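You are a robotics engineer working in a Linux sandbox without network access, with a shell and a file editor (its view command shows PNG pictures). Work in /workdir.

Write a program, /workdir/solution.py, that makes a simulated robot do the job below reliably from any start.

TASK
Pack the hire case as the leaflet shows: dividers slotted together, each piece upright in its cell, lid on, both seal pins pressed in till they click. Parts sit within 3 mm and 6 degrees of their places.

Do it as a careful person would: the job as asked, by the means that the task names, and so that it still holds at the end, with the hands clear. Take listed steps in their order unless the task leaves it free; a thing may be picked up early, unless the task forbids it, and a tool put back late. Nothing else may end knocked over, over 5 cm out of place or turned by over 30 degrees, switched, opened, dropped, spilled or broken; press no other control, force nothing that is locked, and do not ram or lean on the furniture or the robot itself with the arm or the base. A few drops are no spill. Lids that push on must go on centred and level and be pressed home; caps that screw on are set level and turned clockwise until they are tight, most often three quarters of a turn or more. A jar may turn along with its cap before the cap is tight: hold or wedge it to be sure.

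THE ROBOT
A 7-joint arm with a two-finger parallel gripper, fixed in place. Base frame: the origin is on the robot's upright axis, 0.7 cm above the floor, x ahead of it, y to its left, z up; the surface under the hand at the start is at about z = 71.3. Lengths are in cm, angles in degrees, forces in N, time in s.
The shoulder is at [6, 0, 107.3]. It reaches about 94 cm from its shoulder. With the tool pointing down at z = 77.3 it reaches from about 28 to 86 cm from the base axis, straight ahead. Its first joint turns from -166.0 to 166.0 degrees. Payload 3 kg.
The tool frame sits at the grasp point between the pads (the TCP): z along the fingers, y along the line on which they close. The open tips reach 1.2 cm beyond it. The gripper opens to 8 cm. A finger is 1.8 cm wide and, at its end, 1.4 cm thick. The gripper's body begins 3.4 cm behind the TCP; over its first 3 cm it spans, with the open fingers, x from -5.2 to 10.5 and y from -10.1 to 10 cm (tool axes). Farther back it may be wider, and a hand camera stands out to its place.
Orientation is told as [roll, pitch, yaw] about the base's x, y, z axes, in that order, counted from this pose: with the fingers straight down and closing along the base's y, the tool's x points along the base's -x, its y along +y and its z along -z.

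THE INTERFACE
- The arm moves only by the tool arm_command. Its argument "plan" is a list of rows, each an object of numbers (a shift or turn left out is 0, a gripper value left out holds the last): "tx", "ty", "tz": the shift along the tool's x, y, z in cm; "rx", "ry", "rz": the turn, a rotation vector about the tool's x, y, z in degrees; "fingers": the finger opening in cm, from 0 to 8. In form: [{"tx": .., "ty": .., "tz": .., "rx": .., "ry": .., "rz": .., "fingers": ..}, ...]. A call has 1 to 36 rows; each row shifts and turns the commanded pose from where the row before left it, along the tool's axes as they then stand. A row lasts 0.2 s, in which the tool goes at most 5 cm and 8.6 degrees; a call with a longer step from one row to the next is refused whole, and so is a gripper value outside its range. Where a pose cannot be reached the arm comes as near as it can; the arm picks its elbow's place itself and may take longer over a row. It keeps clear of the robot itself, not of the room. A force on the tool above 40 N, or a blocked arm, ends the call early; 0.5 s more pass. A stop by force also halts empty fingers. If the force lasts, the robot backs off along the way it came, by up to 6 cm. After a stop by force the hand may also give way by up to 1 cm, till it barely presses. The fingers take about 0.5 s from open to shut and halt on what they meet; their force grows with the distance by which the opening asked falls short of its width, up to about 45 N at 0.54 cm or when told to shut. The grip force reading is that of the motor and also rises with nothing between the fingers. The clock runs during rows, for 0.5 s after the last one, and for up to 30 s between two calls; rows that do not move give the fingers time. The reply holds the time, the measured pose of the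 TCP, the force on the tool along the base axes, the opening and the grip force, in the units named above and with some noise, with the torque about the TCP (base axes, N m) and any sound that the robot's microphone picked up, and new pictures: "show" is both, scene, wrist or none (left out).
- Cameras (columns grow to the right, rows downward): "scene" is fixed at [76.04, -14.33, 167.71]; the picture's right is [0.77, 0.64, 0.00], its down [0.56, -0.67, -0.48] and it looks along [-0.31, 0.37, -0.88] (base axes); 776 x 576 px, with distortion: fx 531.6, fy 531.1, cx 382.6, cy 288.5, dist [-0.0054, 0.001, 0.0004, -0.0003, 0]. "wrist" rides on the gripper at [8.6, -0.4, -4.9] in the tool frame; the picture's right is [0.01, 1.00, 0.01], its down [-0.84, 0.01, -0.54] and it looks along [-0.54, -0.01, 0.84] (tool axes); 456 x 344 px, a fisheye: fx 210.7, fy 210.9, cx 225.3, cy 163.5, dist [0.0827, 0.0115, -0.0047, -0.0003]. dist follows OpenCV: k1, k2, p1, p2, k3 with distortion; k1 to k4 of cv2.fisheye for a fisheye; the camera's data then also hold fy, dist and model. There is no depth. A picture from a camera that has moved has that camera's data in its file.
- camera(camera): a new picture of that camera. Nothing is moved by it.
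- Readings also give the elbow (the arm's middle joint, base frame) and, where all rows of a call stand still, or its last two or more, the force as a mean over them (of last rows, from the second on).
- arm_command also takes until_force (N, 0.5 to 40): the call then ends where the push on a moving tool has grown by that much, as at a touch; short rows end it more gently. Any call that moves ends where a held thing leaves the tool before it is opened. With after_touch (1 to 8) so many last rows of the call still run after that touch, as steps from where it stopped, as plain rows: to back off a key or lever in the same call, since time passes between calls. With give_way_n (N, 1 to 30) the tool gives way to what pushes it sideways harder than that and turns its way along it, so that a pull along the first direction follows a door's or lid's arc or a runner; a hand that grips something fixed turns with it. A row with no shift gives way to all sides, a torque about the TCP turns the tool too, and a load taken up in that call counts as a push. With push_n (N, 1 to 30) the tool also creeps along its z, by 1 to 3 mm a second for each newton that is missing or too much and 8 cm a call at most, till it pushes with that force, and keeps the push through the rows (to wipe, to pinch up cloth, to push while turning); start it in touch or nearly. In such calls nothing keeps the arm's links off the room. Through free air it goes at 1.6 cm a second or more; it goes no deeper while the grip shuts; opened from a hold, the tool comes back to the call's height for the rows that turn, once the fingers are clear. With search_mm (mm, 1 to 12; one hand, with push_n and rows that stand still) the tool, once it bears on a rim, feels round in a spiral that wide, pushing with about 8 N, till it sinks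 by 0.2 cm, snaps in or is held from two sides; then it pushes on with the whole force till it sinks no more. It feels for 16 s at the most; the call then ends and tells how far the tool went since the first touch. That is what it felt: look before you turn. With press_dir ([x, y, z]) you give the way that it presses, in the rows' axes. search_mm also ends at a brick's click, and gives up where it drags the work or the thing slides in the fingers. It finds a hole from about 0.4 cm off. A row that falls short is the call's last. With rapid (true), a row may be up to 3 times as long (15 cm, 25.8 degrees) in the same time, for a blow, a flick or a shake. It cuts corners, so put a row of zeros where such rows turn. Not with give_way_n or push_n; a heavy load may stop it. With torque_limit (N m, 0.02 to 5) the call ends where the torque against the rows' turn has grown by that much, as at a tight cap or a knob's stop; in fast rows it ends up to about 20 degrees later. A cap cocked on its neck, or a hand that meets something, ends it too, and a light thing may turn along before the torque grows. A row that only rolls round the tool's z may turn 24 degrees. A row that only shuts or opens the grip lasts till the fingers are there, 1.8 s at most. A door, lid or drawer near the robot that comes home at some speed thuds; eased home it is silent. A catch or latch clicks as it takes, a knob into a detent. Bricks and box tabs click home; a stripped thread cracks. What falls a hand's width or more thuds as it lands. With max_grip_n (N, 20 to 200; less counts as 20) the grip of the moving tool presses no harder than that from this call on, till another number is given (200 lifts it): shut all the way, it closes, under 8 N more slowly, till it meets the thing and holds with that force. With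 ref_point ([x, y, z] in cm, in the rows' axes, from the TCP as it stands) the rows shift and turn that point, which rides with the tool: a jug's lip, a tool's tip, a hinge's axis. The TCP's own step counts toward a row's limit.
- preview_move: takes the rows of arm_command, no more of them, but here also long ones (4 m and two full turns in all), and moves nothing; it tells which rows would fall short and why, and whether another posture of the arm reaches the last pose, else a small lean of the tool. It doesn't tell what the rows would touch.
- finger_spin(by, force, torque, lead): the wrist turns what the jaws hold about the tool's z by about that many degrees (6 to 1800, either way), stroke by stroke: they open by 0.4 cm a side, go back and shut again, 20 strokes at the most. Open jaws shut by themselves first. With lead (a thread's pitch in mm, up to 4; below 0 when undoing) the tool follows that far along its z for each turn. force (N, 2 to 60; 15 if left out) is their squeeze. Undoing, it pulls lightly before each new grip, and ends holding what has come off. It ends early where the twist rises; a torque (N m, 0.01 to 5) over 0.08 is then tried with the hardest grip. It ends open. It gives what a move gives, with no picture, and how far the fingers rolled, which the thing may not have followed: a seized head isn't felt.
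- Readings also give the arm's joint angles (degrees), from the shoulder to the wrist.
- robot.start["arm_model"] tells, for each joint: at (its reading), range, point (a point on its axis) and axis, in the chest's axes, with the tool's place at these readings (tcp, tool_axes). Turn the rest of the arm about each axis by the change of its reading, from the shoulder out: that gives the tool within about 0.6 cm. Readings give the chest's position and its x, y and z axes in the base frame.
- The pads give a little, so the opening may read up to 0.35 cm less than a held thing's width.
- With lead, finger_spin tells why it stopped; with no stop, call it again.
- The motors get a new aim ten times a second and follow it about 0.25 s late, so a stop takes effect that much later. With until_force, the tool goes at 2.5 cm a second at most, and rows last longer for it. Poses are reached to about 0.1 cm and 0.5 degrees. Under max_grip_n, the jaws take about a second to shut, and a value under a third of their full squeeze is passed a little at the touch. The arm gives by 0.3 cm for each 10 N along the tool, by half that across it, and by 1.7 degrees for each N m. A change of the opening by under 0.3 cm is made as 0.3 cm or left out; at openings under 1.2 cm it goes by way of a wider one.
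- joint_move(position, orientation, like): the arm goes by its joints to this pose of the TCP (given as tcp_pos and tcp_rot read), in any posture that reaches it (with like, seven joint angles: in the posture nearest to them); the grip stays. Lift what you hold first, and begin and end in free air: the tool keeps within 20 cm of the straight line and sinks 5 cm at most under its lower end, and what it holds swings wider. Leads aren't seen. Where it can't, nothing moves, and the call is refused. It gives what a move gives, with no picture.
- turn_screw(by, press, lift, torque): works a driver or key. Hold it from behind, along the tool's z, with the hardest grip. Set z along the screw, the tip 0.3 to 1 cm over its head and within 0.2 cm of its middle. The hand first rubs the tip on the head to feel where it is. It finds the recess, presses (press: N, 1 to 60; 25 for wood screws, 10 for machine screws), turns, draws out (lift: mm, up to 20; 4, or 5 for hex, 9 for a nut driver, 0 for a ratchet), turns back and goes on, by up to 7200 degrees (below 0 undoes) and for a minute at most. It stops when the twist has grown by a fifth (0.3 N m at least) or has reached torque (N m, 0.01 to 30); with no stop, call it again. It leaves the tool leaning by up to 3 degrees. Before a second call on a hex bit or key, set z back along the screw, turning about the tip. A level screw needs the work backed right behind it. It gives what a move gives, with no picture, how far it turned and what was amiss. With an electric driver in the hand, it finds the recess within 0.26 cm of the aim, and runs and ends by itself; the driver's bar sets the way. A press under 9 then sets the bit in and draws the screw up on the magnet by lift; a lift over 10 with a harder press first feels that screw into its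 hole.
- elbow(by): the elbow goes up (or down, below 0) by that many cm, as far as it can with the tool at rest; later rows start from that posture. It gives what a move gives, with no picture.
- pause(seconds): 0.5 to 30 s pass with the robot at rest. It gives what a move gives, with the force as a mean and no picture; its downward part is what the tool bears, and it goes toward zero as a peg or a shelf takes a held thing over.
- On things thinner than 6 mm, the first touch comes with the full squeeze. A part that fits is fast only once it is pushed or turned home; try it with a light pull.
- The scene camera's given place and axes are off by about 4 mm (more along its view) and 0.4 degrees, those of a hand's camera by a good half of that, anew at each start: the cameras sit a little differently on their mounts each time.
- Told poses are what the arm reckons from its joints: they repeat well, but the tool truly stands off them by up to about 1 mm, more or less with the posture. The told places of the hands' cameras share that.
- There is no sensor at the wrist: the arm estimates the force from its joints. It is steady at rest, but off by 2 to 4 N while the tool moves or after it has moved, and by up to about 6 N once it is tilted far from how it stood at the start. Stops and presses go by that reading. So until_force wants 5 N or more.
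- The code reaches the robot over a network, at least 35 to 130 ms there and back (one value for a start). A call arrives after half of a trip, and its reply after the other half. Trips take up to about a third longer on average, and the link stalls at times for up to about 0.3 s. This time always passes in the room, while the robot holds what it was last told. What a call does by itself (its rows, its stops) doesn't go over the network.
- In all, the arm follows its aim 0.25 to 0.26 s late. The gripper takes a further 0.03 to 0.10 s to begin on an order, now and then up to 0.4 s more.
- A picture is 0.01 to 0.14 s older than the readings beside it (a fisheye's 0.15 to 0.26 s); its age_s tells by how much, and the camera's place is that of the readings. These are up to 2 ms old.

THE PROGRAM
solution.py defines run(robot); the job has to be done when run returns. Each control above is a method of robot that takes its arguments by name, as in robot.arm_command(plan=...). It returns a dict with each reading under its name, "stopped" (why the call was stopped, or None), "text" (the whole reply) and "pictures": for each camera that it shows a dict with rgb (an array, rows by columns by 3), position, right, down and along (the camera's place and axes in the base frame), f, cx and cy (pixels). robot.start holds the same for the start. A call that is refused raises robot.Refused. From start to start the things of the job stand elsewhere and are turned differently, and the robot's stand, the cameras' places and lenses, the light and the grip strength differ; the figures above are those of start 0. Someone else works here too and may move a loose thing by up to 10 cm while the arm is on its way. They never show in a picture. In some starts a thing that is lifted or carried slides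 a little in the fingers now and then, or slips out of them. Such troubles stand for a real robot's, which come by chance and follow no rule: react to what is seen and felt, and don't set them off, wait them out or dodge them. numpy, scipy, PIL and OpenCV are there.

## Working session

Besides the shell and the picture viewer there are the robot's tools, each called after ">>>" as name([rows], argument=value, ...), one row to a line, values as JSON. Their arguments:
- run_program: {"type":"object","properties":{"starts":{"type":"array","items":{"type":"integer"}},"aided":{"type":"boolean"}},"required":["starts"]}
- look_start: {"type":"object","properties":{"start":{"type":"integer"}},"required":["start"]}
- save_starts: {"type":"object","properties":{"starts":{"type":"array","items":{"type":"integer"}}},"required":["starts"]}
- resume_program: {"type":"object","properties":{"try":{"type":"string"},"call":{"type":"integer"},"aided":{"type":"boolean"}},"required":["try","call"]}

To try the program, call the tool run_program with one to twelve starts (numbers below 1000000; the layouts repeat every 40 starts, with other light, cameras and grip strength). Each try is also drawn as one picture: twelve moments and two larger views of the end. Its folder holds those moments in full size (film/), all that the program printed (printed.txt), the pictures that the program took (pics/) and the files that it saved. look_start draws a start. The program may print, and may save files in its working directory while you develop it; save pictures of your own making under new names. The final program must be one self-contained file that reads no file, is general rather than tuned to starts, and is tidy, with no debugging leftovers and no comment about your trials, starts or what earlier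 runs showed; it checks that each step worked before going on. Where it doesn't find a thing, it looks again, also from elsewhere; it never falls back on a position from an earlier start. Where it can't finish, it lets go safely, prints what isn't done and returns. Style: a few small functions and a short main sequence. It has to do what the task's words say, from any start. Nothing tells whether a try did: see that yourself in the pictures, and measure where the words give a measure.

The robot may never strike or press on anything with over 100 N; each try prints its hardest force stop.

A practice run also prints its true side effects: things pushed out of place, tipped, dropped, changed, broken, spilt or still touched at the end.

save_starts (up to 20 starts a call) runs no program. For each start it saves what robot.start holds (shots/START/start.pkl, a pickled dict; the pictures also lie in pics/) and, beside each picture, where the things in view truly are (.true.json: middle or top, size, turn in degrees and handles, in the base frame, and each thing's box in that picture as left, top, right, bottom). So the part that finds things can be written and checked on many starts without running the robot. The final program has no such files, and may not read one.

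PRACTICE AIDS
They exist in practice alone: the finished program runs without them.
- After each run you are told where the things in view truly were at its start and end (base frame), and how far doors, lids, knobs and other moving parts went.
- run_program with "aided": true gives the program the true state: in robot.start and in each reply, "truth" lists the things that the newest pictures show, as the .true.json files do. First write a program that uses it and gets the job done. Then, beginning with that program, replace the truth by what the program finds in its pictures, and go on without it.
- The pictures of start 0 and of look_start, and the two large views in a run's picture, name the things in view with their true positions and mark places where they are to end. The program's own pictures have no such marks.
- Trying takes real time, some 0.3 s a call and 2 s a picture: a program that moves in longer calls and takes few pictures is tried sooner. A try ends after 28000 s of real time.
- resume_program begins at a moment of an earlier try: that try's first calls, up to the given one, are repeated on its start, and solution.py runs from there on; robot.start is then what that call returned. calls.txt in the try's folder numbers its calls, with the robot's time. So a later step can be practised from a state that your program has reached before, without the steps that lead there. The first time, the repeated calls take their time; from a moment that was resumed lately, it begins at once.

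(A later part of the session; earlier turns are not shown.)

```bash
cd /workdir && wc src/*.py && cat dev/mk.sh && cat dev/final.py
```

```text
   411   2010  16469 src/a_base.py
   159    886   6925 src/a_fit.py
   119    742   5418 src/b_case.py
   230   1503  10971 src/c_cups.py
   213   1368  10579 src/d_parts.py
   352   2243  18170 src/e_bench.py
    89    530   4464 src/f_case.py
   318   2122  16484 src/g_dividers.py
   258   1865  14385 src/h_cups.py
    59    308   2581 src/i_lid.py
   182   1172   9118 src/j_pins.py
    47    173   1700 src/z_main.py
  2437  14922 117264 total
#!/bin/bash
# mk.sh [extra files] : builds sol.py and solution.py
cd /workdir; cat src/*.py > sol.py; cat sol.py "$@" > solution.py; python3 -m py_compile solution.py
import glob,ast,re
src=''.join(open(f).read() for f in sorted(glob.glob('/workdir/src/*.py')))
out=''.join(l for l in src.splitlines(True) if not l.rstrip().endswith('#D'))
open('/workdir/dev/final_solution.py','w').write(out)
tree=ast.parse(out)
names=[n.id for n in ast.walk(tree) if isinstance(n,ast.Name) and isinstance(n.ctx,ast.Load)]+[n.attr for n in ast.walk(tree) if isinstance(n,ast.Attribute) and isinstance(n.ctx,ast.Load)]
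used=set(names)
for n in ast.walk(tree):
    if isinstance(n,(ast.FunctionDef,ast.ClassDef)) and n.name not in used and not n.name.startswith('__') and n.name!='run': print('unused def',n.name)
    if isinstance(n,(ast.Import,ast.ImportFrom)):
        for a in n.names:
            if (a.asname or a.name) not in used: print('unused import',a.name)
    if isinstance(n,ast.FunctionDef):
        st={x.id for x in ast.walk(n) if isinstance(x,ast.Name) and isinstance(x.ctx,ast.Store)}|{a.arg for a in n.args.args}
        ld={x.id for x in ast.walk(n) if isinstance(x,ast.Name) and isinstance(x.ctx,ast.Load)}
        if st-ld-{'_'}: print('unused var',n.name,st-ld-{'_'})
for n in tree.body:
    if isinstance(n,ast.Assign):
        for x in ast.walk(n):
            if isinstance(x,ast.Name) and isinstance(x.ctx,ast.Store) and x.id not in used: print('unused const',x.id)
L=out.splitlines(); print(len(L),'lines; over 120:',sum(len(l)>120 for l in L),'prints:',sum('print(' in l for l in L))
```

```bash
cd /workdir && cat src/e_bench.py && cat src/h_cups.py
```

```text
# ---------------------------------------------------------------- keeping clear of things

TRAVEL_HEIGHT = 15.0
DETOUR = 20.0       # the cost of a grasp that only serves to move a thing to where it can be taken

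# In the mat's frame: the middle of its clips for the dividers, its two tubes, and a fence past the table's ends.
STORE = np.array([-27.6, -9.9, 0.0])
TUBES = np.vstack([ring(0.8, z, 12) + [x, -12.1, 0] for x in (-3.38, 3.38) for z in (0.6, 1.2, 1.8, 2.45)])
FENCE = np.array([(side * x, y, z) for side, x, y, z in
                  product((1, -1), range(57, 79, 3), range(-36, 45, 3), range(1, 20, 3)) if x == 57 or z == 19])


@dataclass
class Grasp:
    frame: Pose         # the thing's pose
    grip: Pose          # the tool's pose in that frame
    width: float
    slack: float        # by how much the fingers open wider
    cost: float = 0.0
    thing: object = None

    @property
    def pose(self):
        return self.frame @ self.grip

    @property
    def opening(self):
        return self.width + self.slack


def hand_boxes(opening):
    """The hand as boxes in the tool's frame, by their ranges in x, y and z; the fingers' come first."""
    inner = opening / 2
    finger = [(0.9, FINGER_THICKNESS, (-0.5, TIP)), (1.0, 1.8, (-1.2, -0.5)),
              (1.1, 2.3, (-2, -1.2)), (1.1, 2.7, (-3.7, -2))]
    boxes = [[(-half, half), sorted([side * inner, side * (inner + thick)]), zs]
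             for half, thick, zs in finger for side in (-1, 1)]
    return np.array(boxes + [[(-2.2, 2.2), (-10.1, 10.1), (-5, -3.6)], [(-3.2, 3.2), (-10.1, 10.1), (-11, -5)],
                             [(-5.3, 11.4), (-2.5, 2.5), (-11, -5.1)], [(-5.5, 5.5), (-5.5, 5.5), (-28, -11)]])


def wrist_gap(pose, cloud, ground):
    """How far the wrist and the forearm's end beside it stay off the points and the ground, wherever the elbow is."""
    along, centres = pose.R[:, 2], []
    for aside in (-18, 18):
        axle = unit(np.cross(forearm(pose, aside)[:, 0], along))
        wrist = pose.p - WRIST_BEHIND * along - WRIST_ASIDE * np.cross(along, axle)
        centres += [wrist, wrist + 11.5 * axle]
    return min(norm(cloud - centre).min(initial=centre[2] - ground) - 5.5 for centre in centres)


def gaps(pose, opening, cloud, ground):
    """How far each finger and the hand's body, which is given extra room, stay off the points and the ground."""
    boxes = hand_boxes(opening)
    points = pose.local(cloud[norm(cloud - pose([0, 0, -8])) < 23])
    out = np.abs(points[:, None] - boxes.mean(2)) - np.ptp(boxes, axis=2) / 2
    lowest = pose.p[2] + np.sum(np.min(boxes * pose.R[2, :, None], 2), 1)
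    free = np.minimum(np.min(norm(out.clip(0)) + out.max(2).clip(None, 0), 0, initial=9.0), 4 * (lowest - ground))
    return np.array([free[:8:2].min(), free[1:8:2].min(), min(free[8:].min() - 0.3, wrist_gap(pose, cloud, ground))])


def block_cloud(x, y, z, rows=1.25):
    """Points on the sides and the top of a block that stands round the origin."""
    xs, ys = (np.linspace(-half, half, int(half / 0.3) + 2) for half in (x, y))
    top = grid(xs, ys, z)
    border = np.vstack([top[0], top[-1], top[:, 0], top[:, -1]])
    return np.vstack([top[::2, ::2].reshape(-1, 3)] + [border - drop * Z for drop in np.arange(0, z, rows)])


def cup_cloud(cup, scale):
    height = cup.kind.height
    rings = [ring(CUP_RADIUS, z, 24) for z in np.linspace(0.5, height, 5)] + [ring(1.0, height, 6)]
    return cup.pose(scale * np.vstack(rings))


class Bench:
    """What is known of the things on the table, and the moves that keep clear of them."""

    def __init__(self, robot):
        self.arm = Arm(robot)
        self.scale = 1.0
        self.mat = self.case = self.leaflet = self.lid = None
        self.dividers, self.cups, self.pins = [], [], []        # the loose ones
        self.packed = set()                     # the kinds and cells of the cups in the case
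        self.held = None                        # the grasp of what is in the hand
        self.tried = []                         # the places and tool poses chosen since the last part was packed
        self.last_trouble = "a part isn't seen in its place"

    @property
    def store(self):
        return self.mat @ Pose(self.scale * STORE)

    def obstacles(self, but=None):
        scale = self.scale
        parts = [self.store(scale * (block_cloud(0.5, 5.8, CLIP_HEIGHT) + x * X)) for x in (CLIP_X, -CLIP_X)]
        parts += [self.mat(FENCE), self.mat(scale * TUBES)]
        parts += [pin(solid) for pin in self.pins for solid in pin_solids(scale)]
        if self.case:
            parts += [self.case(scale * block_cloud(*size)) for size in (RIM, LEDGE, LUG)]
        if self.lid:
            parts += [self.lid(scale * block_cloud(*size)) for size in (LID, HANDLE, (*LUG[:2], TAB_THICKNESS))]
        if self.leaflet:
            width, height = LEAFLET_SIZE
            parts += [self.leaflet(grid(np.arange(-1.5, width + 2) - width / 2, np.arange(height), 0.3).reshape(-1, 3))]
        parts += [d.pose(scale * block_cloud(d.length / 2, WALL / 2, DIVIDER_HEIGHT, 0.32 if d.fallen else 1.25))
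                  for d in self.dividers if d is not but]
        cups = self.cups + [Cup(kind, self.at(x, y, FLOOR)) for kind, x, y in self.packed]
        return np.vstack(parts + [cup_cloud(cup, scale) for cup in cups if cup is not but])

    def ground(self, point, margin=0.0):
        """The point below this one on the lid or the mat, both widened by the margin, or on the table."""
        if self.lid:
            (x, y, z), size = self.lid.local(point), self.scale * LID
            if outside(x, y, size) < margin and z > size[2] - 0.5:
                return self.lid([x, y, size[2]])
        return on_ground(point, self.mat, self.scale, margin)

    def at(self, x, y, z=0.0, yaw=0.0):
        """A pose that is given in the case's frame and in nominal lengths."""
        return self.case.nudged([*self.scale * np.array([x, y, z]), 0, 0, yaw])

    def route(self, pose, lowest=TRAVEL_HEIGHT):
        """The lowest way to the pose on which the hand stays clear."""
        cloud = self.obstacles()
        cloud = cloud[cloud[:, 2] > self.mat.p[2] + lowest - 7]
        for height in self.mat.p[2] + lowest + np.array([0, 5, 10, 16]):
            poses = self.arm.route(pose, height)
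            if all(gaps(step, 8, cloud, 0).min() > 1 for step in poses if step.p[2] > height - 0.1):
                break
        return poses

    def unwind(self):
        """Takes the hand up into the open, as far as the joints allow, and gives the arm its usual posture there."""
        in_the_open = from_polar([outward(self.mat.p), 42, self.mat.p[2] + 35, 0, 0, 0])
        for _ in range(6):
            with suppress(OutOfReach):
                self.arm.follow(self.arm.route(in_the_open, self.mat.p[2] + 26))
                break
        self.arm.unwind(in_the_open)
        print("  unwound", self.arm.reply["joint angles"])  #D

    def go(self, pose, fingers=None, lowest=TRAVEL_HEIGHT, show="none"):
        rest = [pose] * 2 * (show != "none")
        try:
            self.arm.follow(self.route(pose, lowest) + rest, fingers, show)
        except OutOfReach:
            self.unwind()
            self.arm.follow(self.route(pose, lowest) + rest, fingers, show)

    def look_from(self, pose, fingers=None):
        if self.arm.is_wound_up(pose) and not self.held:
            self.unwind()
        self.go(pose, fingers, show="wrist")
        self.arm.trim()
        return self.arm.view()

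    def look_at(self, target, distance, yaw=0, slant=4):
        """A view of the target, with the fingers out of the way; the yaw counts from the arm's heading."""
        cloud, fingers = self.obstacles(), None if self.held else 8
        for pose in self.arm.vantages(target, distance, yaw, slant):
            if strain(pose) < 1.2 and gaps(pose, 8, cloud, self.mat.p[2] + 7).min() > 2:
                return self.look_from(pose, fingers)
        return self.look_from(within_reach(Pose(target + 28 * Z, hand(outward(target)))), fingers)

    def look_along(self, frame, distance, slant=4, period=360):
        """A view of a frame's origin with the camera facing along its x or, with a period of 180, against it."""
        middle = np.mean(YAW_RANGE)
        return self.look_at(frame.p, distance, wrap(frame.yaw - outward(frame.p) - middle, period) + middle, slant)

    def free_spots(self, cloud):
        """Level frames on the mat with room round them, turned every way, and how unhandy each is."""
        for spot in self.mat(self.scale * grid(np.arange(-28, 37, 4), np.arange(-11, 12, 3.6))).reshape(-1, 3):
            room = norm(flat(cloud - spot)).min()
            for yaw in range(0, 360 * (room > 4), 30):
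                yield Pose(spot, turn(yaw * Z) @ self.mat.R), 10 / room + abs(norm(flat(spot - SHOULDER)) - 48) / 15

    def choose(self, grasps, room, least=0.05, but=None):
        """The cheapest grasp in reach with the least gap round the hand; less than room counts against it."""
        def effort(grasp):
            pose = grasp.pose
            earlier = [old for place, old in self.tried if norm(place - grasp.frame.p) < 1]
            repeats = sum(norm(pose.p - old.p) + 3 * np.abs(pose.R - old.R).max() < 1 for old in earlier)
            return grasp.cost + strain(pose) + 6 * len(earlier) + 4 * repeats ** 2

        cloud, rated = self.obstacles(but), []
        for cost, grasp in sorted(((effort(grasp), grasp) for grasp in grasps), key=lambda pair: pair[0]):
            if cost == np.inf or len(rated) >= 12 and cost > rated[11][0]:
                break
            tips = grasp.pose([[0, side * (grasp.opening + FINGER_THICKNESS) / 2, TIP] for side in (1, -1)])
            free = gaps(grasp.pose, grasp.opening, cloud, max(self.ground(tip, 1.3)[2] for tip in tips))
            if free[:2].min() > least and free[2] > 0.05:
                cost += 3 * np.sum(np.maximum(1 - free / room, 0) ** 2)
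                rated = sorted(rated + [(cost, grasp)], key=lambda pair: pair[0])
        for _, grasp in rated[:12]:
            if self.arm.can_follow(self.route(grasp.pose)):
                self.tried.append((grasp.frame.p, grasp.pose))
                return grasp
        raise NoRoom("the hand has no room")

    def above(self, pose, height=TRAVEL_HEIGHT):
        return within_reach(pose.shifted((self.mat.p[2] + height - pose.p[2]) * Z))

    def lower(self, pose):
        """Feels its way down to the pose, making up for the arm's lag on the last stretch."""
        arm = self.arm
        if not arm.feel(pose.shifted(2 * Z)):
            return False
        return arm.feel(pose.shifted(0.7 * flat(arm.aim.p - arm.pose.p)), step=0.3)

    def reach(self, pose):
        if not self.lower(pose) and self.arm.pose.p[2] > pose.p[2] + 0.35:
            raise Trouble("something is in the hand's way")

    def skim(self, depth):
        """Goes deeper, but stays just clear of what the fingertips meet."""
        if depth > 0 and self.arm.sink(depth):
            self.arm.shift(0.17 * Z)

    def take(self, grasp):
        """Goes down on a thing from above and closes on it."""
        self.reach(grasp.pose)
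        self.close(grasp)

    def close(self, grasp):
        """Closes on a thing. Where the fingers meet anything else, the hand gives way and lets go at once."""
        arm, self.held = self.arm, grasp
        with suppress(Trouble):
            arm.close_on(grasp.width)
        if arm.reply["stopped"] or not self.holding() or arm.opening > 1.1 * grasp.width + 0.15:
            print("  missed", arm.opening, arm.reply["stopped"], arm.force)  #D
            arm.shift(arm.pose.p - arm.aim.p)
            self.release(grasp.slack)
            raise Trouble("the fingers missed")
        error = grasp.pose.inverse() @ arm.pose
        kept = Pose(error.p * [1, 0, 1], turn(turn_vector(error.R) * Y))    # the pads square up the rest
        self.held = replace(grasp, grip=grasp.grip @ kept)

    def draw_in(self, size):
        """Brings a thing that was taken at the mat's edge in over the mat, as far as there is room, and rights it."""
        frame, cloud = self.held.frame, self.obstacles()
        if not -1.8 < past_mat(frame.p, self.mat, self.scale) < 4.5:
            return
        axes = turn(swing(frame.R[:, 2], Z) * is_upright(frame)) @ frame.R
        steps = [step for step in grid(*[np.arange(-6, 7)] * 2, MAT_THICKNESS).reshape(-1, 3)
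                 if all(norm(flat(cloud - frame.p - share * step)).min() > size + 0.4 for share in (0.4, 0.7, 1))]
        costs = [max(past_mat(frame.p + step, self.mat, self.scale) + 2.2, 0) + norm(step) / 5 for step in steps]
        with suppress(NoRoom):
            self.held = self.choose([replace(self.held, frame=Pose(frame.p + step, axes), cost=cost)
                                     for step, cost in zip(steps, costs)], 1.0)
            print("  drawn in", self.case.R.T @ (self.held.frame.p - frame.p))  #D
            self.arm.feel(self.arm.aim.shifted(1.4 * Z))
            self.arm.feel(self.held.pose.shifted(0.8 * Z))

    def lift(self):
        """Raises what was taken, but lets go of it where it is caught on something."""
        if not self.arm.feel(within_reach(self.arm.aim.shifted(3 * Z)), 8):
            self.release(self.held.slack)
            raise Trouble("a part is caught")

    def holding(self):
        return self.arm.opening > squeeze(self.held.width) + 0.1 and "left the tool" not in self.arm.reply["text"]

    def load(self):
        """The pose of the thing in the hand."""
        return self.arm.pose @ self.held.grip.inverse()

    def set_down(self, place, gap=0.4, force=6, beyond=0.8):
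        """Lowers the thing in the hand until it rests. Returns how far over its place that is."""
        if self.lower((place @ self.held.grip).shifted(gap * Z)):
            self.arm.sink(gap + beyond, force, 0.15)
        print("  down", place.local(self.load().p), turn_vector(place.R.T @ self.load().R), self.arm.opening)  #D
        return self.load().p[2] - place.p[2]

    def seat(self, place, tolerance):
        """Lowers the thing in the hand into a close fit, trying a little to each side. Returns whether it went in."""
        for aside in (0 * X, 0.2 * X, -0.2 * X, 0.2 * Y, -0.2 * Y):
            if self.set_down(place @ Pose(aside), gap=1.6, force=12, beyond=0.2) < tolerance:
                return True
            self.arm.shift(1.5 * Z)
        return False

    def release(self, slack=1.2):
        width, self.held = max(self.held.width, self.arm.opening), None
        self.arm.grip(width + min(slack, 0.4), width + slack)
        self.arm.shift(3 * Z)

    def put_back(self):
        """Rests the thing in the hand at its grasp's frame."""
        self.go(self.above(self.held.pose, 12))
        self.set_down(self.held.frame, 1.2)

    def regrip(self):
        """Takes the thing in the hand afresh, in case it has slid or turned in the fingers."""
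        self.put_back()
< truncated lines 297-345 >
... fit.support < 0.6: print("  track", self.case.local(fit.pose.p), round(fit.pose.yaw - self.case.yaw, 2), round(fit.support, 2))  #D
        if fit.support < 0.55:
            views = [self.look_at(self.case.p, 36), self.look_at(self.case.p, 28, 90)]
            fit = best_fit(views, [self.case, spot_case(views, self.case)], model, (1, 1, 0, 0, 0, 3), (8, 5, 3, 2))
            print("  track again", self.case.local(fit.pose.p), round(fit.pose.yaw - self.case.yaw, 2), round(fit.support, 2))  #D
        if fit.support < 0.4:
            raise Trouble("the case isn't to be seen")
        self.case = fit.pose


# ---------------------------------------------------------------- step 3: the pieces

CUP_PLACES = ([(VOTIVE, x, 0) for x in (-9, -3, 3, 9)] + [(SHOT, x, y) for y in (6, -6) for x in (-3, 3)]
              + [(POT, x, y) for y in (6, -6) for x in (-9, 9)])
PLAIN = 0.39        # the support from which there is no doubt about a cup
TABLE_SPOTS = ((-30, -15), (-8, -17), (14, -17), (36, -17), (36, 6), (16, 8), (-8, 8))
OUTER_SPOTS = ((8, 17), (30, 19), (48, 18), (48, 0), (47, -19), (24, -7))


def examine_cup(bench, hint):
    """The cup that close views make of a doubtful one, or None. A lying one is looked at from both ends as well."""
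    kind, scale, middle = hint.kind, bench.scale, bench.ground(hint.pose([0, 0, 3 * on_its_side(hint.pose)]))
    views = [bench.look_at(middle + 2 * Z, 21, yaw, 25) for yaw in (-60, 45, 150)]
    cups = [fit_standing(views, kind, Pose(middle), bench.mat, scale)]
    if kind is SHOT:
        other_way = fit_glass(views, lambda steps: reverse(cups[0].pose, kind, scale).shifted(flat(steps)), scale)
        cups.append(replace(other_way, support=other_way.support - 0.04))
    spots = middle + grid(*[np.arange(-3, 3, 0.3)] * 2)
    for lain in islice(tumbled_hints(views, kind, LYING, spots, scale), 1):
        cups.append(fit_lying(views, kind, lain.pose, scale))
    for leant in islice(tumbled_hints(views, kind, LEANING, spots, scale), kind is not SHOT):
        fit = refine(views, leant.pose, cup_model(kind, scale), (0.5, 0.5, 0.5, 8, 8), (6, 4, 3, 2))
        cups += [Cup(kind, fit.pose, fit.support - 0.05)] * bool(20 < lean(fit.pose) < 70)
    print("  examined", kind.name, bench.case.local(middle)[:2], round(lean(hint.pose)), round(hint.support, 2), [(round(lean(c.pose)), round(wrap(heading(c.pose.R[:, 2]) - bench.case.yaw)), round(float(c.support), 2)) for c in cups])  #D
    cups = [cup for cup in cups if cup.support > (0.28 if is_upright(cup.pose) else 0.38)]
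    cup = max(cups, key=lambda cup: cup.support, default=None)
    if cup and on_its_side(cup.pose):
        ends = [Pose(cup.pose([0, 0, 3]), turn((heading(cup.pose.R[:, 2]) + yaw) * Z)) for yaw in (0, 180)]
        cup = fit_lying(views + [bench.look_along(end, 21, 42) for end in ends], kind, cup.pose, scale)
        print("  ends", bench.case.local(cup.pose.p), round(lean(cup.pose)), round(wrap(heading(cup.pose.R[:, 2]) - bench.case.yaw)), round(float(cup.support), 2))  #D
        return cup if cup.support > 0.42 else None
    return cup


def is_over_case(bench, cup):
    return outside(*bench.case.local(cup.pose([0, 0, 3]))[:2], bench.scale * RIM) < 1


def is_on_table(bench, cup):
    """Neither in the case nor one of the leaflet's drawings."""
    along, _, before = bench.leaflet.local(cup.pose([0, 0, 3]))
    return not is_over_case(bench, cup) and (before > 1 or abs(along) > LEAFLET_SIZE[0] / 2)


def collect_cups(bench, views):
    """Lists the loose cups, with doubtful and lying ones while some are missing. Returns the kinds that fall short."""
    scale, short = bench.scale, []
    spots = bench.case(grid(np.arange(-40, 56, 0.4), np.arange(-27, 28, 0.4), -0.2))
    upright, bench.cups = find_cups(views, spots, bench.mat, scale), []
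    for kind in KINDS:
        missing = 4 - sum(packed is kind for packed, _, _ in bench.packed)
        lain = islice(tumbled_hints(views, kind, LYING, spots, scale), 12)
        hints = chain([cup for cup in upright if cup.kind is kind], lain)
        others = [cup for cup in upright if cup.kind is not kind and cup.support > PLAIN]
        while missing and (cup := next(hints, None)):
            if is_on_table(bench, cup) and all(apart(cup.pose, other.pose) > 3.8 for other in others + bench.cups):
                if cup.support > PLAIN and is_upright(cup.pose) or (cup := examine_cup(bench, cup)):
                    bench.cups.append(cup)
                    missing -= cup.support > PLAIN
        short += [kind] * bool(missing)
    print("cups", [(c.kind.name[:2], *bench.case.local(c.pose.p)[:2].round(1).tolist(), round(lean(c.pose)), round(float(c.support), 2)) for c in bench.cups])  #D
    return short


def cup_in_cell(bench, kind, x, y):
    """Looks into a cell. Returns the cup of this kind that stands there, or None."""
    view = bench.look_at(bench.at(x, y, kind.height).p, 17, polar(bench.arm.aim)[3], 0)
    bench.track_case([view])
    cell = bench.at(x, y, FLOOR)
    guesses = [cell @ Pose(step) for step in chain([0 * X], ring(0.45, 0, 6)[1:], ring(0.9, 0, 8)[1:])]
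    fit = best_fit([view], guesses, mouth_model(kind, bench.scale), (0.3, 0.3), (4, 3, 2))
    rim = edge_pixels(view, fit.pose(bench.scale * edges_along(ring(CUP_RADIUS, kind.height - 0.06), 0.2)))
    print("  seen", cell.local(fit.pose.p)[:2], round(fit.support, 2), round(alignment(view, *rim).mean(), 2))  #D
    return Cup(kind, fit.pose) if fit.support + alignment(view, *rim).mean() > 1.1 else None


def perched_cup(bench, kind):
    """Looks round the case. Returns the cup of this kind that leans in a cell or sits on top of it, or None."""
    views = [bench.look_at(bench.case([0, 0, 5]), 25, yaw, 18) for yaw in (-60, 45, 150)]
    spots = bench.case(grid(np.arange(-12, 12, 0.4), np.arange(-9, 9, 0.4)))
    for hint in tumbled_hints(views, kind, PERCHED, spots, bench.scale):
        if all(norm(hint.pose([0, 0, 3]) - bench.at(x, y, FLOOR + 3).p) > 4 for _, x, y in bench.packed):
            doubt = (0.5, 0.5, 0.5) if is_upright(hint.pose) else (0.5, 0.5, 0.5, 8, 8)
            fit = refine(views, hint.pose, cup_model(kind, bench.scale), doubt, (6, 4, 3, 2))
            print("  perched", bench.case.local(fit.pose([0, 0, 3])), round(lean(fit.pose)), round(hint.support, 2), round(fit.support, 2))  #D
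            return Cup(kind, fit.pose) if hint.support + fit.support > 0.8 else None
    return None


def search_case(bench, kind):
    """A cup of this kind that has fallen into or onto the case, or None. Clear glass shows only upright in a cell."""
    cups = (cup_in_cell(bench, kind, *place[1:]) for place in CUP_PLACES if place not in bench.packed)
    return next(filter(None, cups), None) or (None if kind is SHOT else perched_cup(bench, kind))


def survey_cups(bench):
    """Looks over the mat and, while cups are missing, round it and in the case."""
    views = []
    for spots in (TABLE_SPOTS, OUTER_SPOTS):
        views += [bench.look_at(bench.at(x, y).p, 27) for x, y in spots]
        if not (short := collect_cups(bench, views)):
            return
    bench.cups += [cup for kind in short if (cup := search_case(bench, kind))]


def survey_table(bench):
    survey_cups(bench)
    survey_pins(bench, 2)


def side_grip(x, z, yaw, pitch):
    """The tool's pose in the frame of a round thing on its side; at yaw 0 the pitch leans the hand towards +z."""
    return Pose(np.array([x, 0, z]), lying(X, 0).R.T @ hand(yaw, pitch))


def standing_grasps(cup, scale):
    """Grasps of the part that stands out of the case. A leaning hand reaches farther, most when it stays short."""
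    lowest = scale * (RIM[2] - FLOOR) + 0.25
    for pitch, short in [(pitch, 0) for pitch in (0, 15, -15, 28, -28, 40)] + [(44, 0.4), (48, 0.8), (54, 1.3)]:
        height = lowest + TIP * np.cos(np.radians(pitch)) + FINGER_WIDTH / 2 * np.sin(np.radians(abs(pitch)))
        cost = abs(pitch) / 12 + 3 * short + DETOUR * (short > 1)
        for yaw, slack in product(range(0, 360, 15), (2.6, 1.0)):
            grip = Pose((height - short / 2) * Z + short * towards(yaw), hand(yaw, pitch))
            yield Grasp(cup.pose, grip, 2 * scale * CUP_RADIUS, slack, cost, cup)


def lying_grasps(cup, scale, in_the_open):
    """Grasps of a lying cup. A hand that leans far over its mouth can stand it up; any other can only move it."""
    righting = [(0, 52, 6), (180, -30, 6.5), (180, -20, 7.5)] * int(in_the_open)
    moving = [(yaw, pitch, DETOUR + abs(pitch) / 20) for yaw, pitch in product((0, 180), (0, 20, -15, 40, 55))]
    for (yaw, pitch, cost), slack in product(righting + moving, (2.6, 1.0)):
        grip = side_grip(0.2, scale * cup.kind.height - 1.8, yaw, pitch)
        yield Grasp(cup.pose, grip, 2 * scale * (CUP_RADIUS - 0.1), slack, cost, cup)


def end_grasps(cup, scale):
    """Grasps of a lying cup by its foot and its rim, which get to one that has rolled away from the robot."""
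    length = scale * cup.kind.height
    for yaw, pitch, short in product((90, 270), (0, 25, 40, 50), (1.8, 2.5)):
        grip = side_grip(0, length / 2, yaw, pitch) @ Pose(-short * Z)
        yield Grasp(cup.pose, grip, length, 1.6, DETOUR + 3 * short + pitch / 20, cup)


def leaning_grasps(cup, scale):
    """Grasps of a cup that leans in the case. The fingers get over its neighbours only close to its mouth."""
    for (up, back, cost), (yaw, pitch) in product(((0.2, 1.8, 0), (0.6, 0.9, 1), (0.9, 0.3, 4), (1.1, -0.1, 8)),
                                                  ((0, 54), (180, -45), (180, -30))):
        grip = side_grip(up, scale * cup.kind.height - back, yaw, pitch)
        yield Grasp(cup.pose, grip, 2 * scale * CUP_RADIUS, 1.0, cost, cup)


def laying_grasps(cup, scale):
    """Grasps of a cup that is upside down, by which it can be laid on its side."""
    for yaw, slack in product(range(0, 360, 15), (2.6, 1.0)):
        frame = cup.pose.nudged([0, 0, 0, 0, 0, yaw])
        yield Grasp(frame, side_grip(0.2, 2.0, 0, -30), 2 * scale * (CUP_RADIUS - 0.1), slack, DETOUR, cup)


def cup_grasps(bench, cup):
    """Which end of a lying cup is its foot is sure only where nothing hides that end."""
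    if not on_its_side(cup.pose):
        return (standing_grasps if lean(cup.pose) < 90 else laying_grasps)(cup, bench.scale)
    if is_over_case(bench, cup):
        return leaning_grasps(cup, bench.scale)
    in_the_open = norm(bench.obstacles(but=cup) - cup.pose([0, 0, -1.5]) - 2 * Z).min() > 2
    return chain(lying_grasps(cup, bench.scale, in_the_open), end_grasps(cup, bench.scale))


def choose_cup(bench, kind):
    """The handiest grasp of a cup of this kind or, where there is no room for any, of the nearest other cup."""
    if not any(cup.kind is kind for cup in bench.cups):
        survey_table(bench)
    wanted = [cup for cup in bench.cups if cup.kind is kind]
    wanted = [cup for cup in wanted if is_over_case(bench, cup)] or wanted
    if not wanted:
        raise Trouble(f"no {kind.name} is to be seen")
    with suppress(NoRoom):
        return bench.choose([grasp for cup in wanted for grasp in cup_grasps(bench, cup)], 1.2)
    others = {cup: min(apart(cup.pose, one.pose) for one in wanted) for cup in bench.cups if cup not in wanted}
    return bench.choose([replace(grasp, cost=grasp.cost + distance / 2)
                         for cup, distance in others.items() if distance < 16 for grasp in cup_grasps(bench, cup)], 1.2)


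def pick_cup(bench, grasp):
    """Closes on a cup after a look whether it is still there."""
    kind, height = grasp.thing.kind, max(13, grasp.pose.p[2] + 7 - bench.mat.p[2])
    view = bench.look_from(bench.above(grasp.pose, height), fingers=grasp.opening)
    if kind is SHOT and not on_its_side(grasp.frame):
        fit = fit_glass([view], lambda steps: grasp.frame.shifted(flat(steps)), bench.scale)
    else:
        level = (0, 0.3, 0.3) if on_its_side(grasp.frame) else (0.3, 0.3)
        fit = refine([view], grasp.frame, cup_model(kind, bench.scale), level, (5, 3, 2))
    print(kind.name, bench.case.local(grasp.frame.p), round(lean(grasp.frame)), "grasp", polar(grasp.pose)[[1, 3, 4, 5]].round(), grasp.slack, "relook", (fit.pose.p - grasp.frame.p)[:2], round(fit.support, 2))  #D
    if fit.support < 0.22 or norm(fit.pose.p - grasp.frame.p) > 0.7:
        raise Trouble(f"the {kind.name} has moved")
    bench.take(replace(grasp, frame=fit.pose))
    if bench.arm.opening < grasp.width - 0.7:
        bench.release(grasp.slack)
        raise Trouble(f"the {kind.name} is held only by its edge")
    bench.cups.remove(grasp.thing)
    bench.draw_in(kind.height if on_its_side(grasp.frame) else CUP_RADIUS)


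def take_cup(bench, kind):
    """Gets a cup of this kind into the hand, first standing it up or clearing the way where that is needed."""
    for _ in range(8):
        grasp = choose_cup(bench, kind)
        pick_cup(bench, grasp)
        upright, detour = is_upright(grasp.frame), grasp.cost >= DETOUR
        if grasp.thing.kind is kind and upright and not detour:
            return bench.lift()
        attitude = LYING[0] if detour and not upright else Pose(0 * Z)
        place = bench.put_aside(list(islice(cup_grasps(bench, replace(grasp.thing, pose=attitude)), 0, 6, 2)))
        cup = examine_cup(bench, replace(grasp.thing, pose=place))
        bench.cups = bench.cups + [cup] if cup else []
    raise Trouble(f"no {kind.name} can be made to stand ready")


def diagonal(bench, grasp, foot):
    """The grasp, moved to a cup in a cell and turned so that the fingers come between its neighbours."""
    across = heading(grasp.grip.R[:, 1]) - bench.case.yaw
    frames = [Pose(foot + 0.5 * Z, turn((yaw - across) * Z)) for yaw in (45, 135, 225, 315)]
    best = bench.choose([replace(grasp, frame=frame, slack=1.2) for frame in frames], 1.0, -0.4)
    return replace(best, frame=Pose(foot, best.frame.R))


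def bring_cup(bench, kind, x, y):
    take_cup(bench, kind)
    put = diagonal(bench, bench.held, bench.at(x, y, FLOOR).p)
    bench.go(bench.above(put.pose, 13), lowest=13)
    if bench.set_down(put.frame) > 2:
        raise Trouble(f"the {kind.name} doesn't go into its cell")
    bench.release()


def cup_is_in(bench, kind, x, y):
    """Looks into a cell and centres the cup that stands there."""
    for tolerance in (0.14, 0.16, 0.19, 0.23, 0.28):
        if not (cup := cup_in_cell(bench, kind, x, y)):
            return False
        bench.packed.add((kind, x, y))
        middle = bench.at(x, y, FLOOR).p
        if norm(cup.pose.p - middle) < tolerance:
            return True
        grasp = diagonal(bench, next(cup_grasps(bench, cup)), cup.pose.p)
        bench.go(grasp.pose.shifted(4 * Z), fingers=grasp.opening)
        bench.take(grasp)
        bench.set_down(Pose(middle, grasp.frame.R))
        bench.release()
    raise Trouble(f"the {kind.name} doesn't stay in the middle of its cell")


def pack_cups(bench):
    survey_cups(bench)
    for place in CUP_PLACES:
        persist(bench, bring_cup, cup_is_in, *place)
```

```bash
cd /workdir && sed -n 290,346p src/e_bench.py && cat src/z_main.py && grep -n "def persist" -A32 src/*.py
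```

```text
        """Rests the thing in the hand at its grasp's frame."""
        self.go(self.above(self.held.pose, 12))
        self.set_down(self.held.frame, 1.2)

    def regrip(self):
        """Takes the thing in the hand afresh, in case it has slid or turned in the fingers."""
        self.put_back()
        self.arm.grip(self.held.width + 0.5)
        self.arm.feel(self.held.pose, step=0.3)
        self.close(self.held)
        self.lift()

    def let_go(self):
        """Puts down what is still in the hand, and raises the hand."""
        if self.held and self.holding() and norm(self.arm.pose.p - self.held.pose.p) > 0.5:
            self.put_back()
        if self.held:
            self.release(self.held.slack)
        self.go(self.above(self.arm.aim, max(TRAVEL_HEIGHT, self.arm.aim.p[2] - self.mat.p[2])))

    def put_aside(self, then):
        """Sets the thing in the hand down where there is room for one of the next grasps, in their frame's attitude."""
        def hindrance(pose):
            return min(strain(pose), 10) + 10 * (gaps(pose, held.opening, cloud, self.mat.p[2])[2] < 0.1)

        held, cloud = replace(self.held, slack=1.6), self.obstacles()
        places = [(spot @ then[0].frame, cost) for spot, cost in self.free_spots(cloud)]
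        places = [(at, cost + hindrance(at @ held.grip)) for at, cost in places]
        grasps = [replace(grasp, frame=at, cost=grasp.cost + cost) for at, cost in places for grasp in then]
        place = self.choose(grasps, 2).frame
        self.tried.pop()
        turns = {by: Pose(place.p, turn(by * Z) @ place.R) for by in range(-180, 180, 15)}
        self.held = self.choose([replace(held, frame=at, cost=abs(by) / 15) for by, at in turns.items()], 0.1, -1)
        print("  aside", self.case.local(self.held.frame.p), polar(self.held.pose).round())  #D
        place = self.held.frame
        self.lift()
        self.let_go()
        return place

    def press(self, spot, proud, force):
        """Presses a thing that stands proud down to the spot with shut fingers. Returns what is left, and any sound."""
        arm = self.arm
        home = min((spot @ Pose(TIP * Z, hand(yaw)) for yaw in (0, 180)), key=strain)
        self.go(home.shifted((proud + 4) * Z), fingers=0)
        self.lower(home.shifted((proud + 0.6) * Z))
        arm.sink(proud + 2, force, 0.15)
        left, sound = arm.pose.p[2] - home.p[2], str(arm.reply.get("heard"))
        print("  pressed", home.local(arm.pose.p), sound)  #D
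        arm.shift(4 * Z)
        return left, sound

    def track_case(self, views):
        """Updates the case's pose; where the views don't show it at its place, looks for it from higher up."""
        model = case_model(self.scale)
        fit = refine(views, self.case, model, (0.3, 0.3, 0, 0, 0, 1), (5, 3, 2))
        if norm(fit.pose.p - self.case.p) > 0.12 or fit.support < 0.6: print("  track", self.case.local(fit.pose.p), round(fit.pose.yaw - self.case.yaw, 2), round(fit.support, 2))  #D
        if fit.support < 0.55:


# ---------------------------------------------------------------- the job

def persist(bench, bring, is_in, *place, tries=14):
    """Brings a part to its place until it is seen to be there. After trouble, it looks at everything afresh."""
    trouble = None
    for _ in range(tries):
        try:
            if trouble:
                bench.let_go()
            else:
                bring(bench, *place)
            if is_in(bench, *place):
                return bench.tried.clear()
            trouble = None
        except Trouble as error:
            print("TROUBLE", error)  #D
            trouble = bench.last_trouble = error
        bench.cups = []
    raise Trouble(bench.last_trouble)


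def withdraw(bench):
    """Leaves the hand empty and clear of the work. What it can't put back, it sets down where it is."""
    for attempt in range(5):
        with suppress(Trouble):
            if attempt > 1 and bench.held and bench.arm.sink(bench.load().p[2] - bench.mat.p[2] + 2, 8, 0.5):
                bench.release()
            bench.let_go()
            return bench.go(bench.above(bench.arm.aim, 25))


def run(robot):
    bench = Bench(robot)
    steps = {"finding the parts": study_table, "dividers": pack_dividers, "pieces": pack_cups,
             "lid": close_case, "seal pins": seal_case}
    try:
        for name, step in list(steps.items()):
            step(bench)
            del steps[name]
        print("The case is packed and sealed.")
    except Exception as trouble:
        print(_tb.format_exc()) if not isinstance(trouble, Trouble) else 0  #D
        print(f"Stopped because {trouble}. Not done: {', '.join(steps)}.")
    if bench.mat:
        withdraw(bench)
src/z_main.py:5:def persist(bench, bring, is_in, *place, tries=14):
src/z_main.py-6-    """Brings a part to its place until it is seen to be there. After trouble, it looks at everything afresh."""
src/z_main.py-7-    trouble = None
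src/z_main.py-8-    for _ in range(tries):
src/z_main.py-9-        try:
src/z_main.py-10-            if trouble:
src/z_main.py-11-                bench.let_go()
src/z_main.py-12-            else:
src/z_main.py-13-                bring(bench, *place)
src/z_main.py-14-            if is_in(bench, *place):
src/z_main.py-15-                return bench.tried.clear()
src/z_main.py-16-            trouble = None
src/z_main.py-17-        except Trouble as error:
src/z_main.py-18-            print("TROUBLE", error)  #D
src/z_main.py-19-            trouble = bench.last_trouble = error
src/z_main.py-20-        bench.cups = []
src/z_main.py-21-    raise Trouble(bench.last_trouble)
src/z_main.py-22-
src/z_main.py-23-
src/z_main.py-24-def withdraw(bench):
src/z_main.py-25-    """Leaves the hand empty and clear of the work. What it can't put back, it sets down where it is."""
src/z_main.py-26-    for attempt in range(5):
src/z_main.py-27-        with suppress(Trouble):
src/z_main.py-28-            if attempt > 1 and bench.held and bench.arm.sink(bench.load().p[2] - bench.mat.p[2] + 2, 8, 0.5):
src/z_main.py-29-                bench.release()
src/z_main.py-30-            bench.let_go()
src/z_main.py-31-            return bench.go(bench.above(bench.arm.aim, 25))
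src/z_main.py-32-
src/z_main.py-33-
src/z_main.py-34-def run(robot):
src/z_main.py-35-    bench = Bench(robot)
src/z_main.py-36-    steps = {"finding the parts": study_table, "dividers": pack_dividers, "pieces": pack_cups,
src/z_main.py-37-             "lid": close_case, "seal pins": seal_case}
```

```bash
cd /workdir && awk '/\[689\]/{f=1} f' runs/061_start30/out.txt | cut -c1-220 | head -50; grep -n "aside" runs/061_start30/out.txt | cut -c1-200
```

```text
[689]   ends [26.57 20.36  1.29] 86 -19 0.86
[689] cups [('sh', 19.7, 10.9, 0, 0.8), ('sh', 15.8, -16.9, 0, 0.72), ('sh', 40.9, 10.5, 12, 0.52), ('sh', 26.6, 20.4, 86, 0.86)]
[692] pin [9.7  2.52 1.  ] 19 90 0.3
[694] pin [ 11.13 -18.89   1.14] 27 88 1.0
[696] pin [-0.95 -2.38  1.  ] 20 90 0.34
[698] pin [ 5.79 -1.58  1.  ] -96 90 0.33
[701] pin [-30.25 -22.37   0.51] -93 96 0.9
[703] shot glass [26.57 20.36  1.29] 86 grasp [ 84. 181.  -3. -25.] 1.6 relook [ 0.04 -0.01] 0.8
[708]   aside [ 33.17 -17.95   2.2 ] [  5.  56.  76. -54.  20.  15.]
[714]   down [-0.02  0.01  0.  ] [0.07 0.18 0.08] 5.98
[720]   examined shot glass [ 33.18 -14.95] 90 0.86 [(0, 49, 0.2), (180, -41, 0.35), (87, 90, 0.88)]
[722]   ends [ 33.17 -18.07   1.83] 87 90 0.84
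[724] shot glass [ 33.17 -18.07   1.83] 87 grasp [ 56.  35. -27.  40.] 2.6 relook [-0.02  0.02] 0.87
[729]   aside [ 33.18 -15.05   0.  ] [  6.  56.  76. 155.  16.  35.]
[734]   down [ 0.02  0.   -0.04] [-0.   -0.11 -0.04] 4.32
[741]   examined shot glass [ 33.18 -15.05] 0 0.84 [(0, 49, 0.87), (180, -41, 0.74), (90, 96, 0.18)]
[743] shot glass [19.66 10.88  0.  ] 0 grasp [73. 48.  0. -0.] 2.6 relook [-0.02  0.03] 0.56
[752]   down [ 0.02  0.03 -0.02] [-0.1   0.03 -0.16] 4.25
[755]   seen [0.03 0.12] 0.94 0.84
[755] Stopped because the test ends here. Not done: lid, seal pins.
cpu 130 calls 757 pics 343
66:[279]   aside [-13.4  -12.39   2.2 ] [ 62.  47.  74. -51.  -0.  -0.]
71:[299]   aside [-12.34 -13.46   2.2 ] [62. 48. 74. 99.  0.  0.]
76:[319]   aside [-16.3  -12.39   2.2 ] [61. 47. 74. 11. -0.  0.]
81:[339]   aside [-14.85 -12.     2.2 ] [ 61.  47.  74. 160.  -0.  -0.]
86:[359]   aside [-32.35 -12.37   2.2 ] [ 77.  54.  74. 174.  -0.  -0.]
91:[379]   aside [-30.9  -11.99   2.2 ] [ 77.  55.  74. 144.  -0.  -0.]
96:[399]   aside [-14.85 -14.9    0.  ] [ 61.  48.  76.  70. -57.  20.]
138:[553]   aside [-14.94 -14.9    0.  ] [ 61.  48.  76.  70. -56.  20.]
183:[708]   aside [ 33.17 -17.95   2.2 ] [  5.  56.  76. -54.  20.  15.]
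188:[729]   aside [ 33.18 -15.05   0.  ] [  6.  56.  76. 155.  16.  35.]
```

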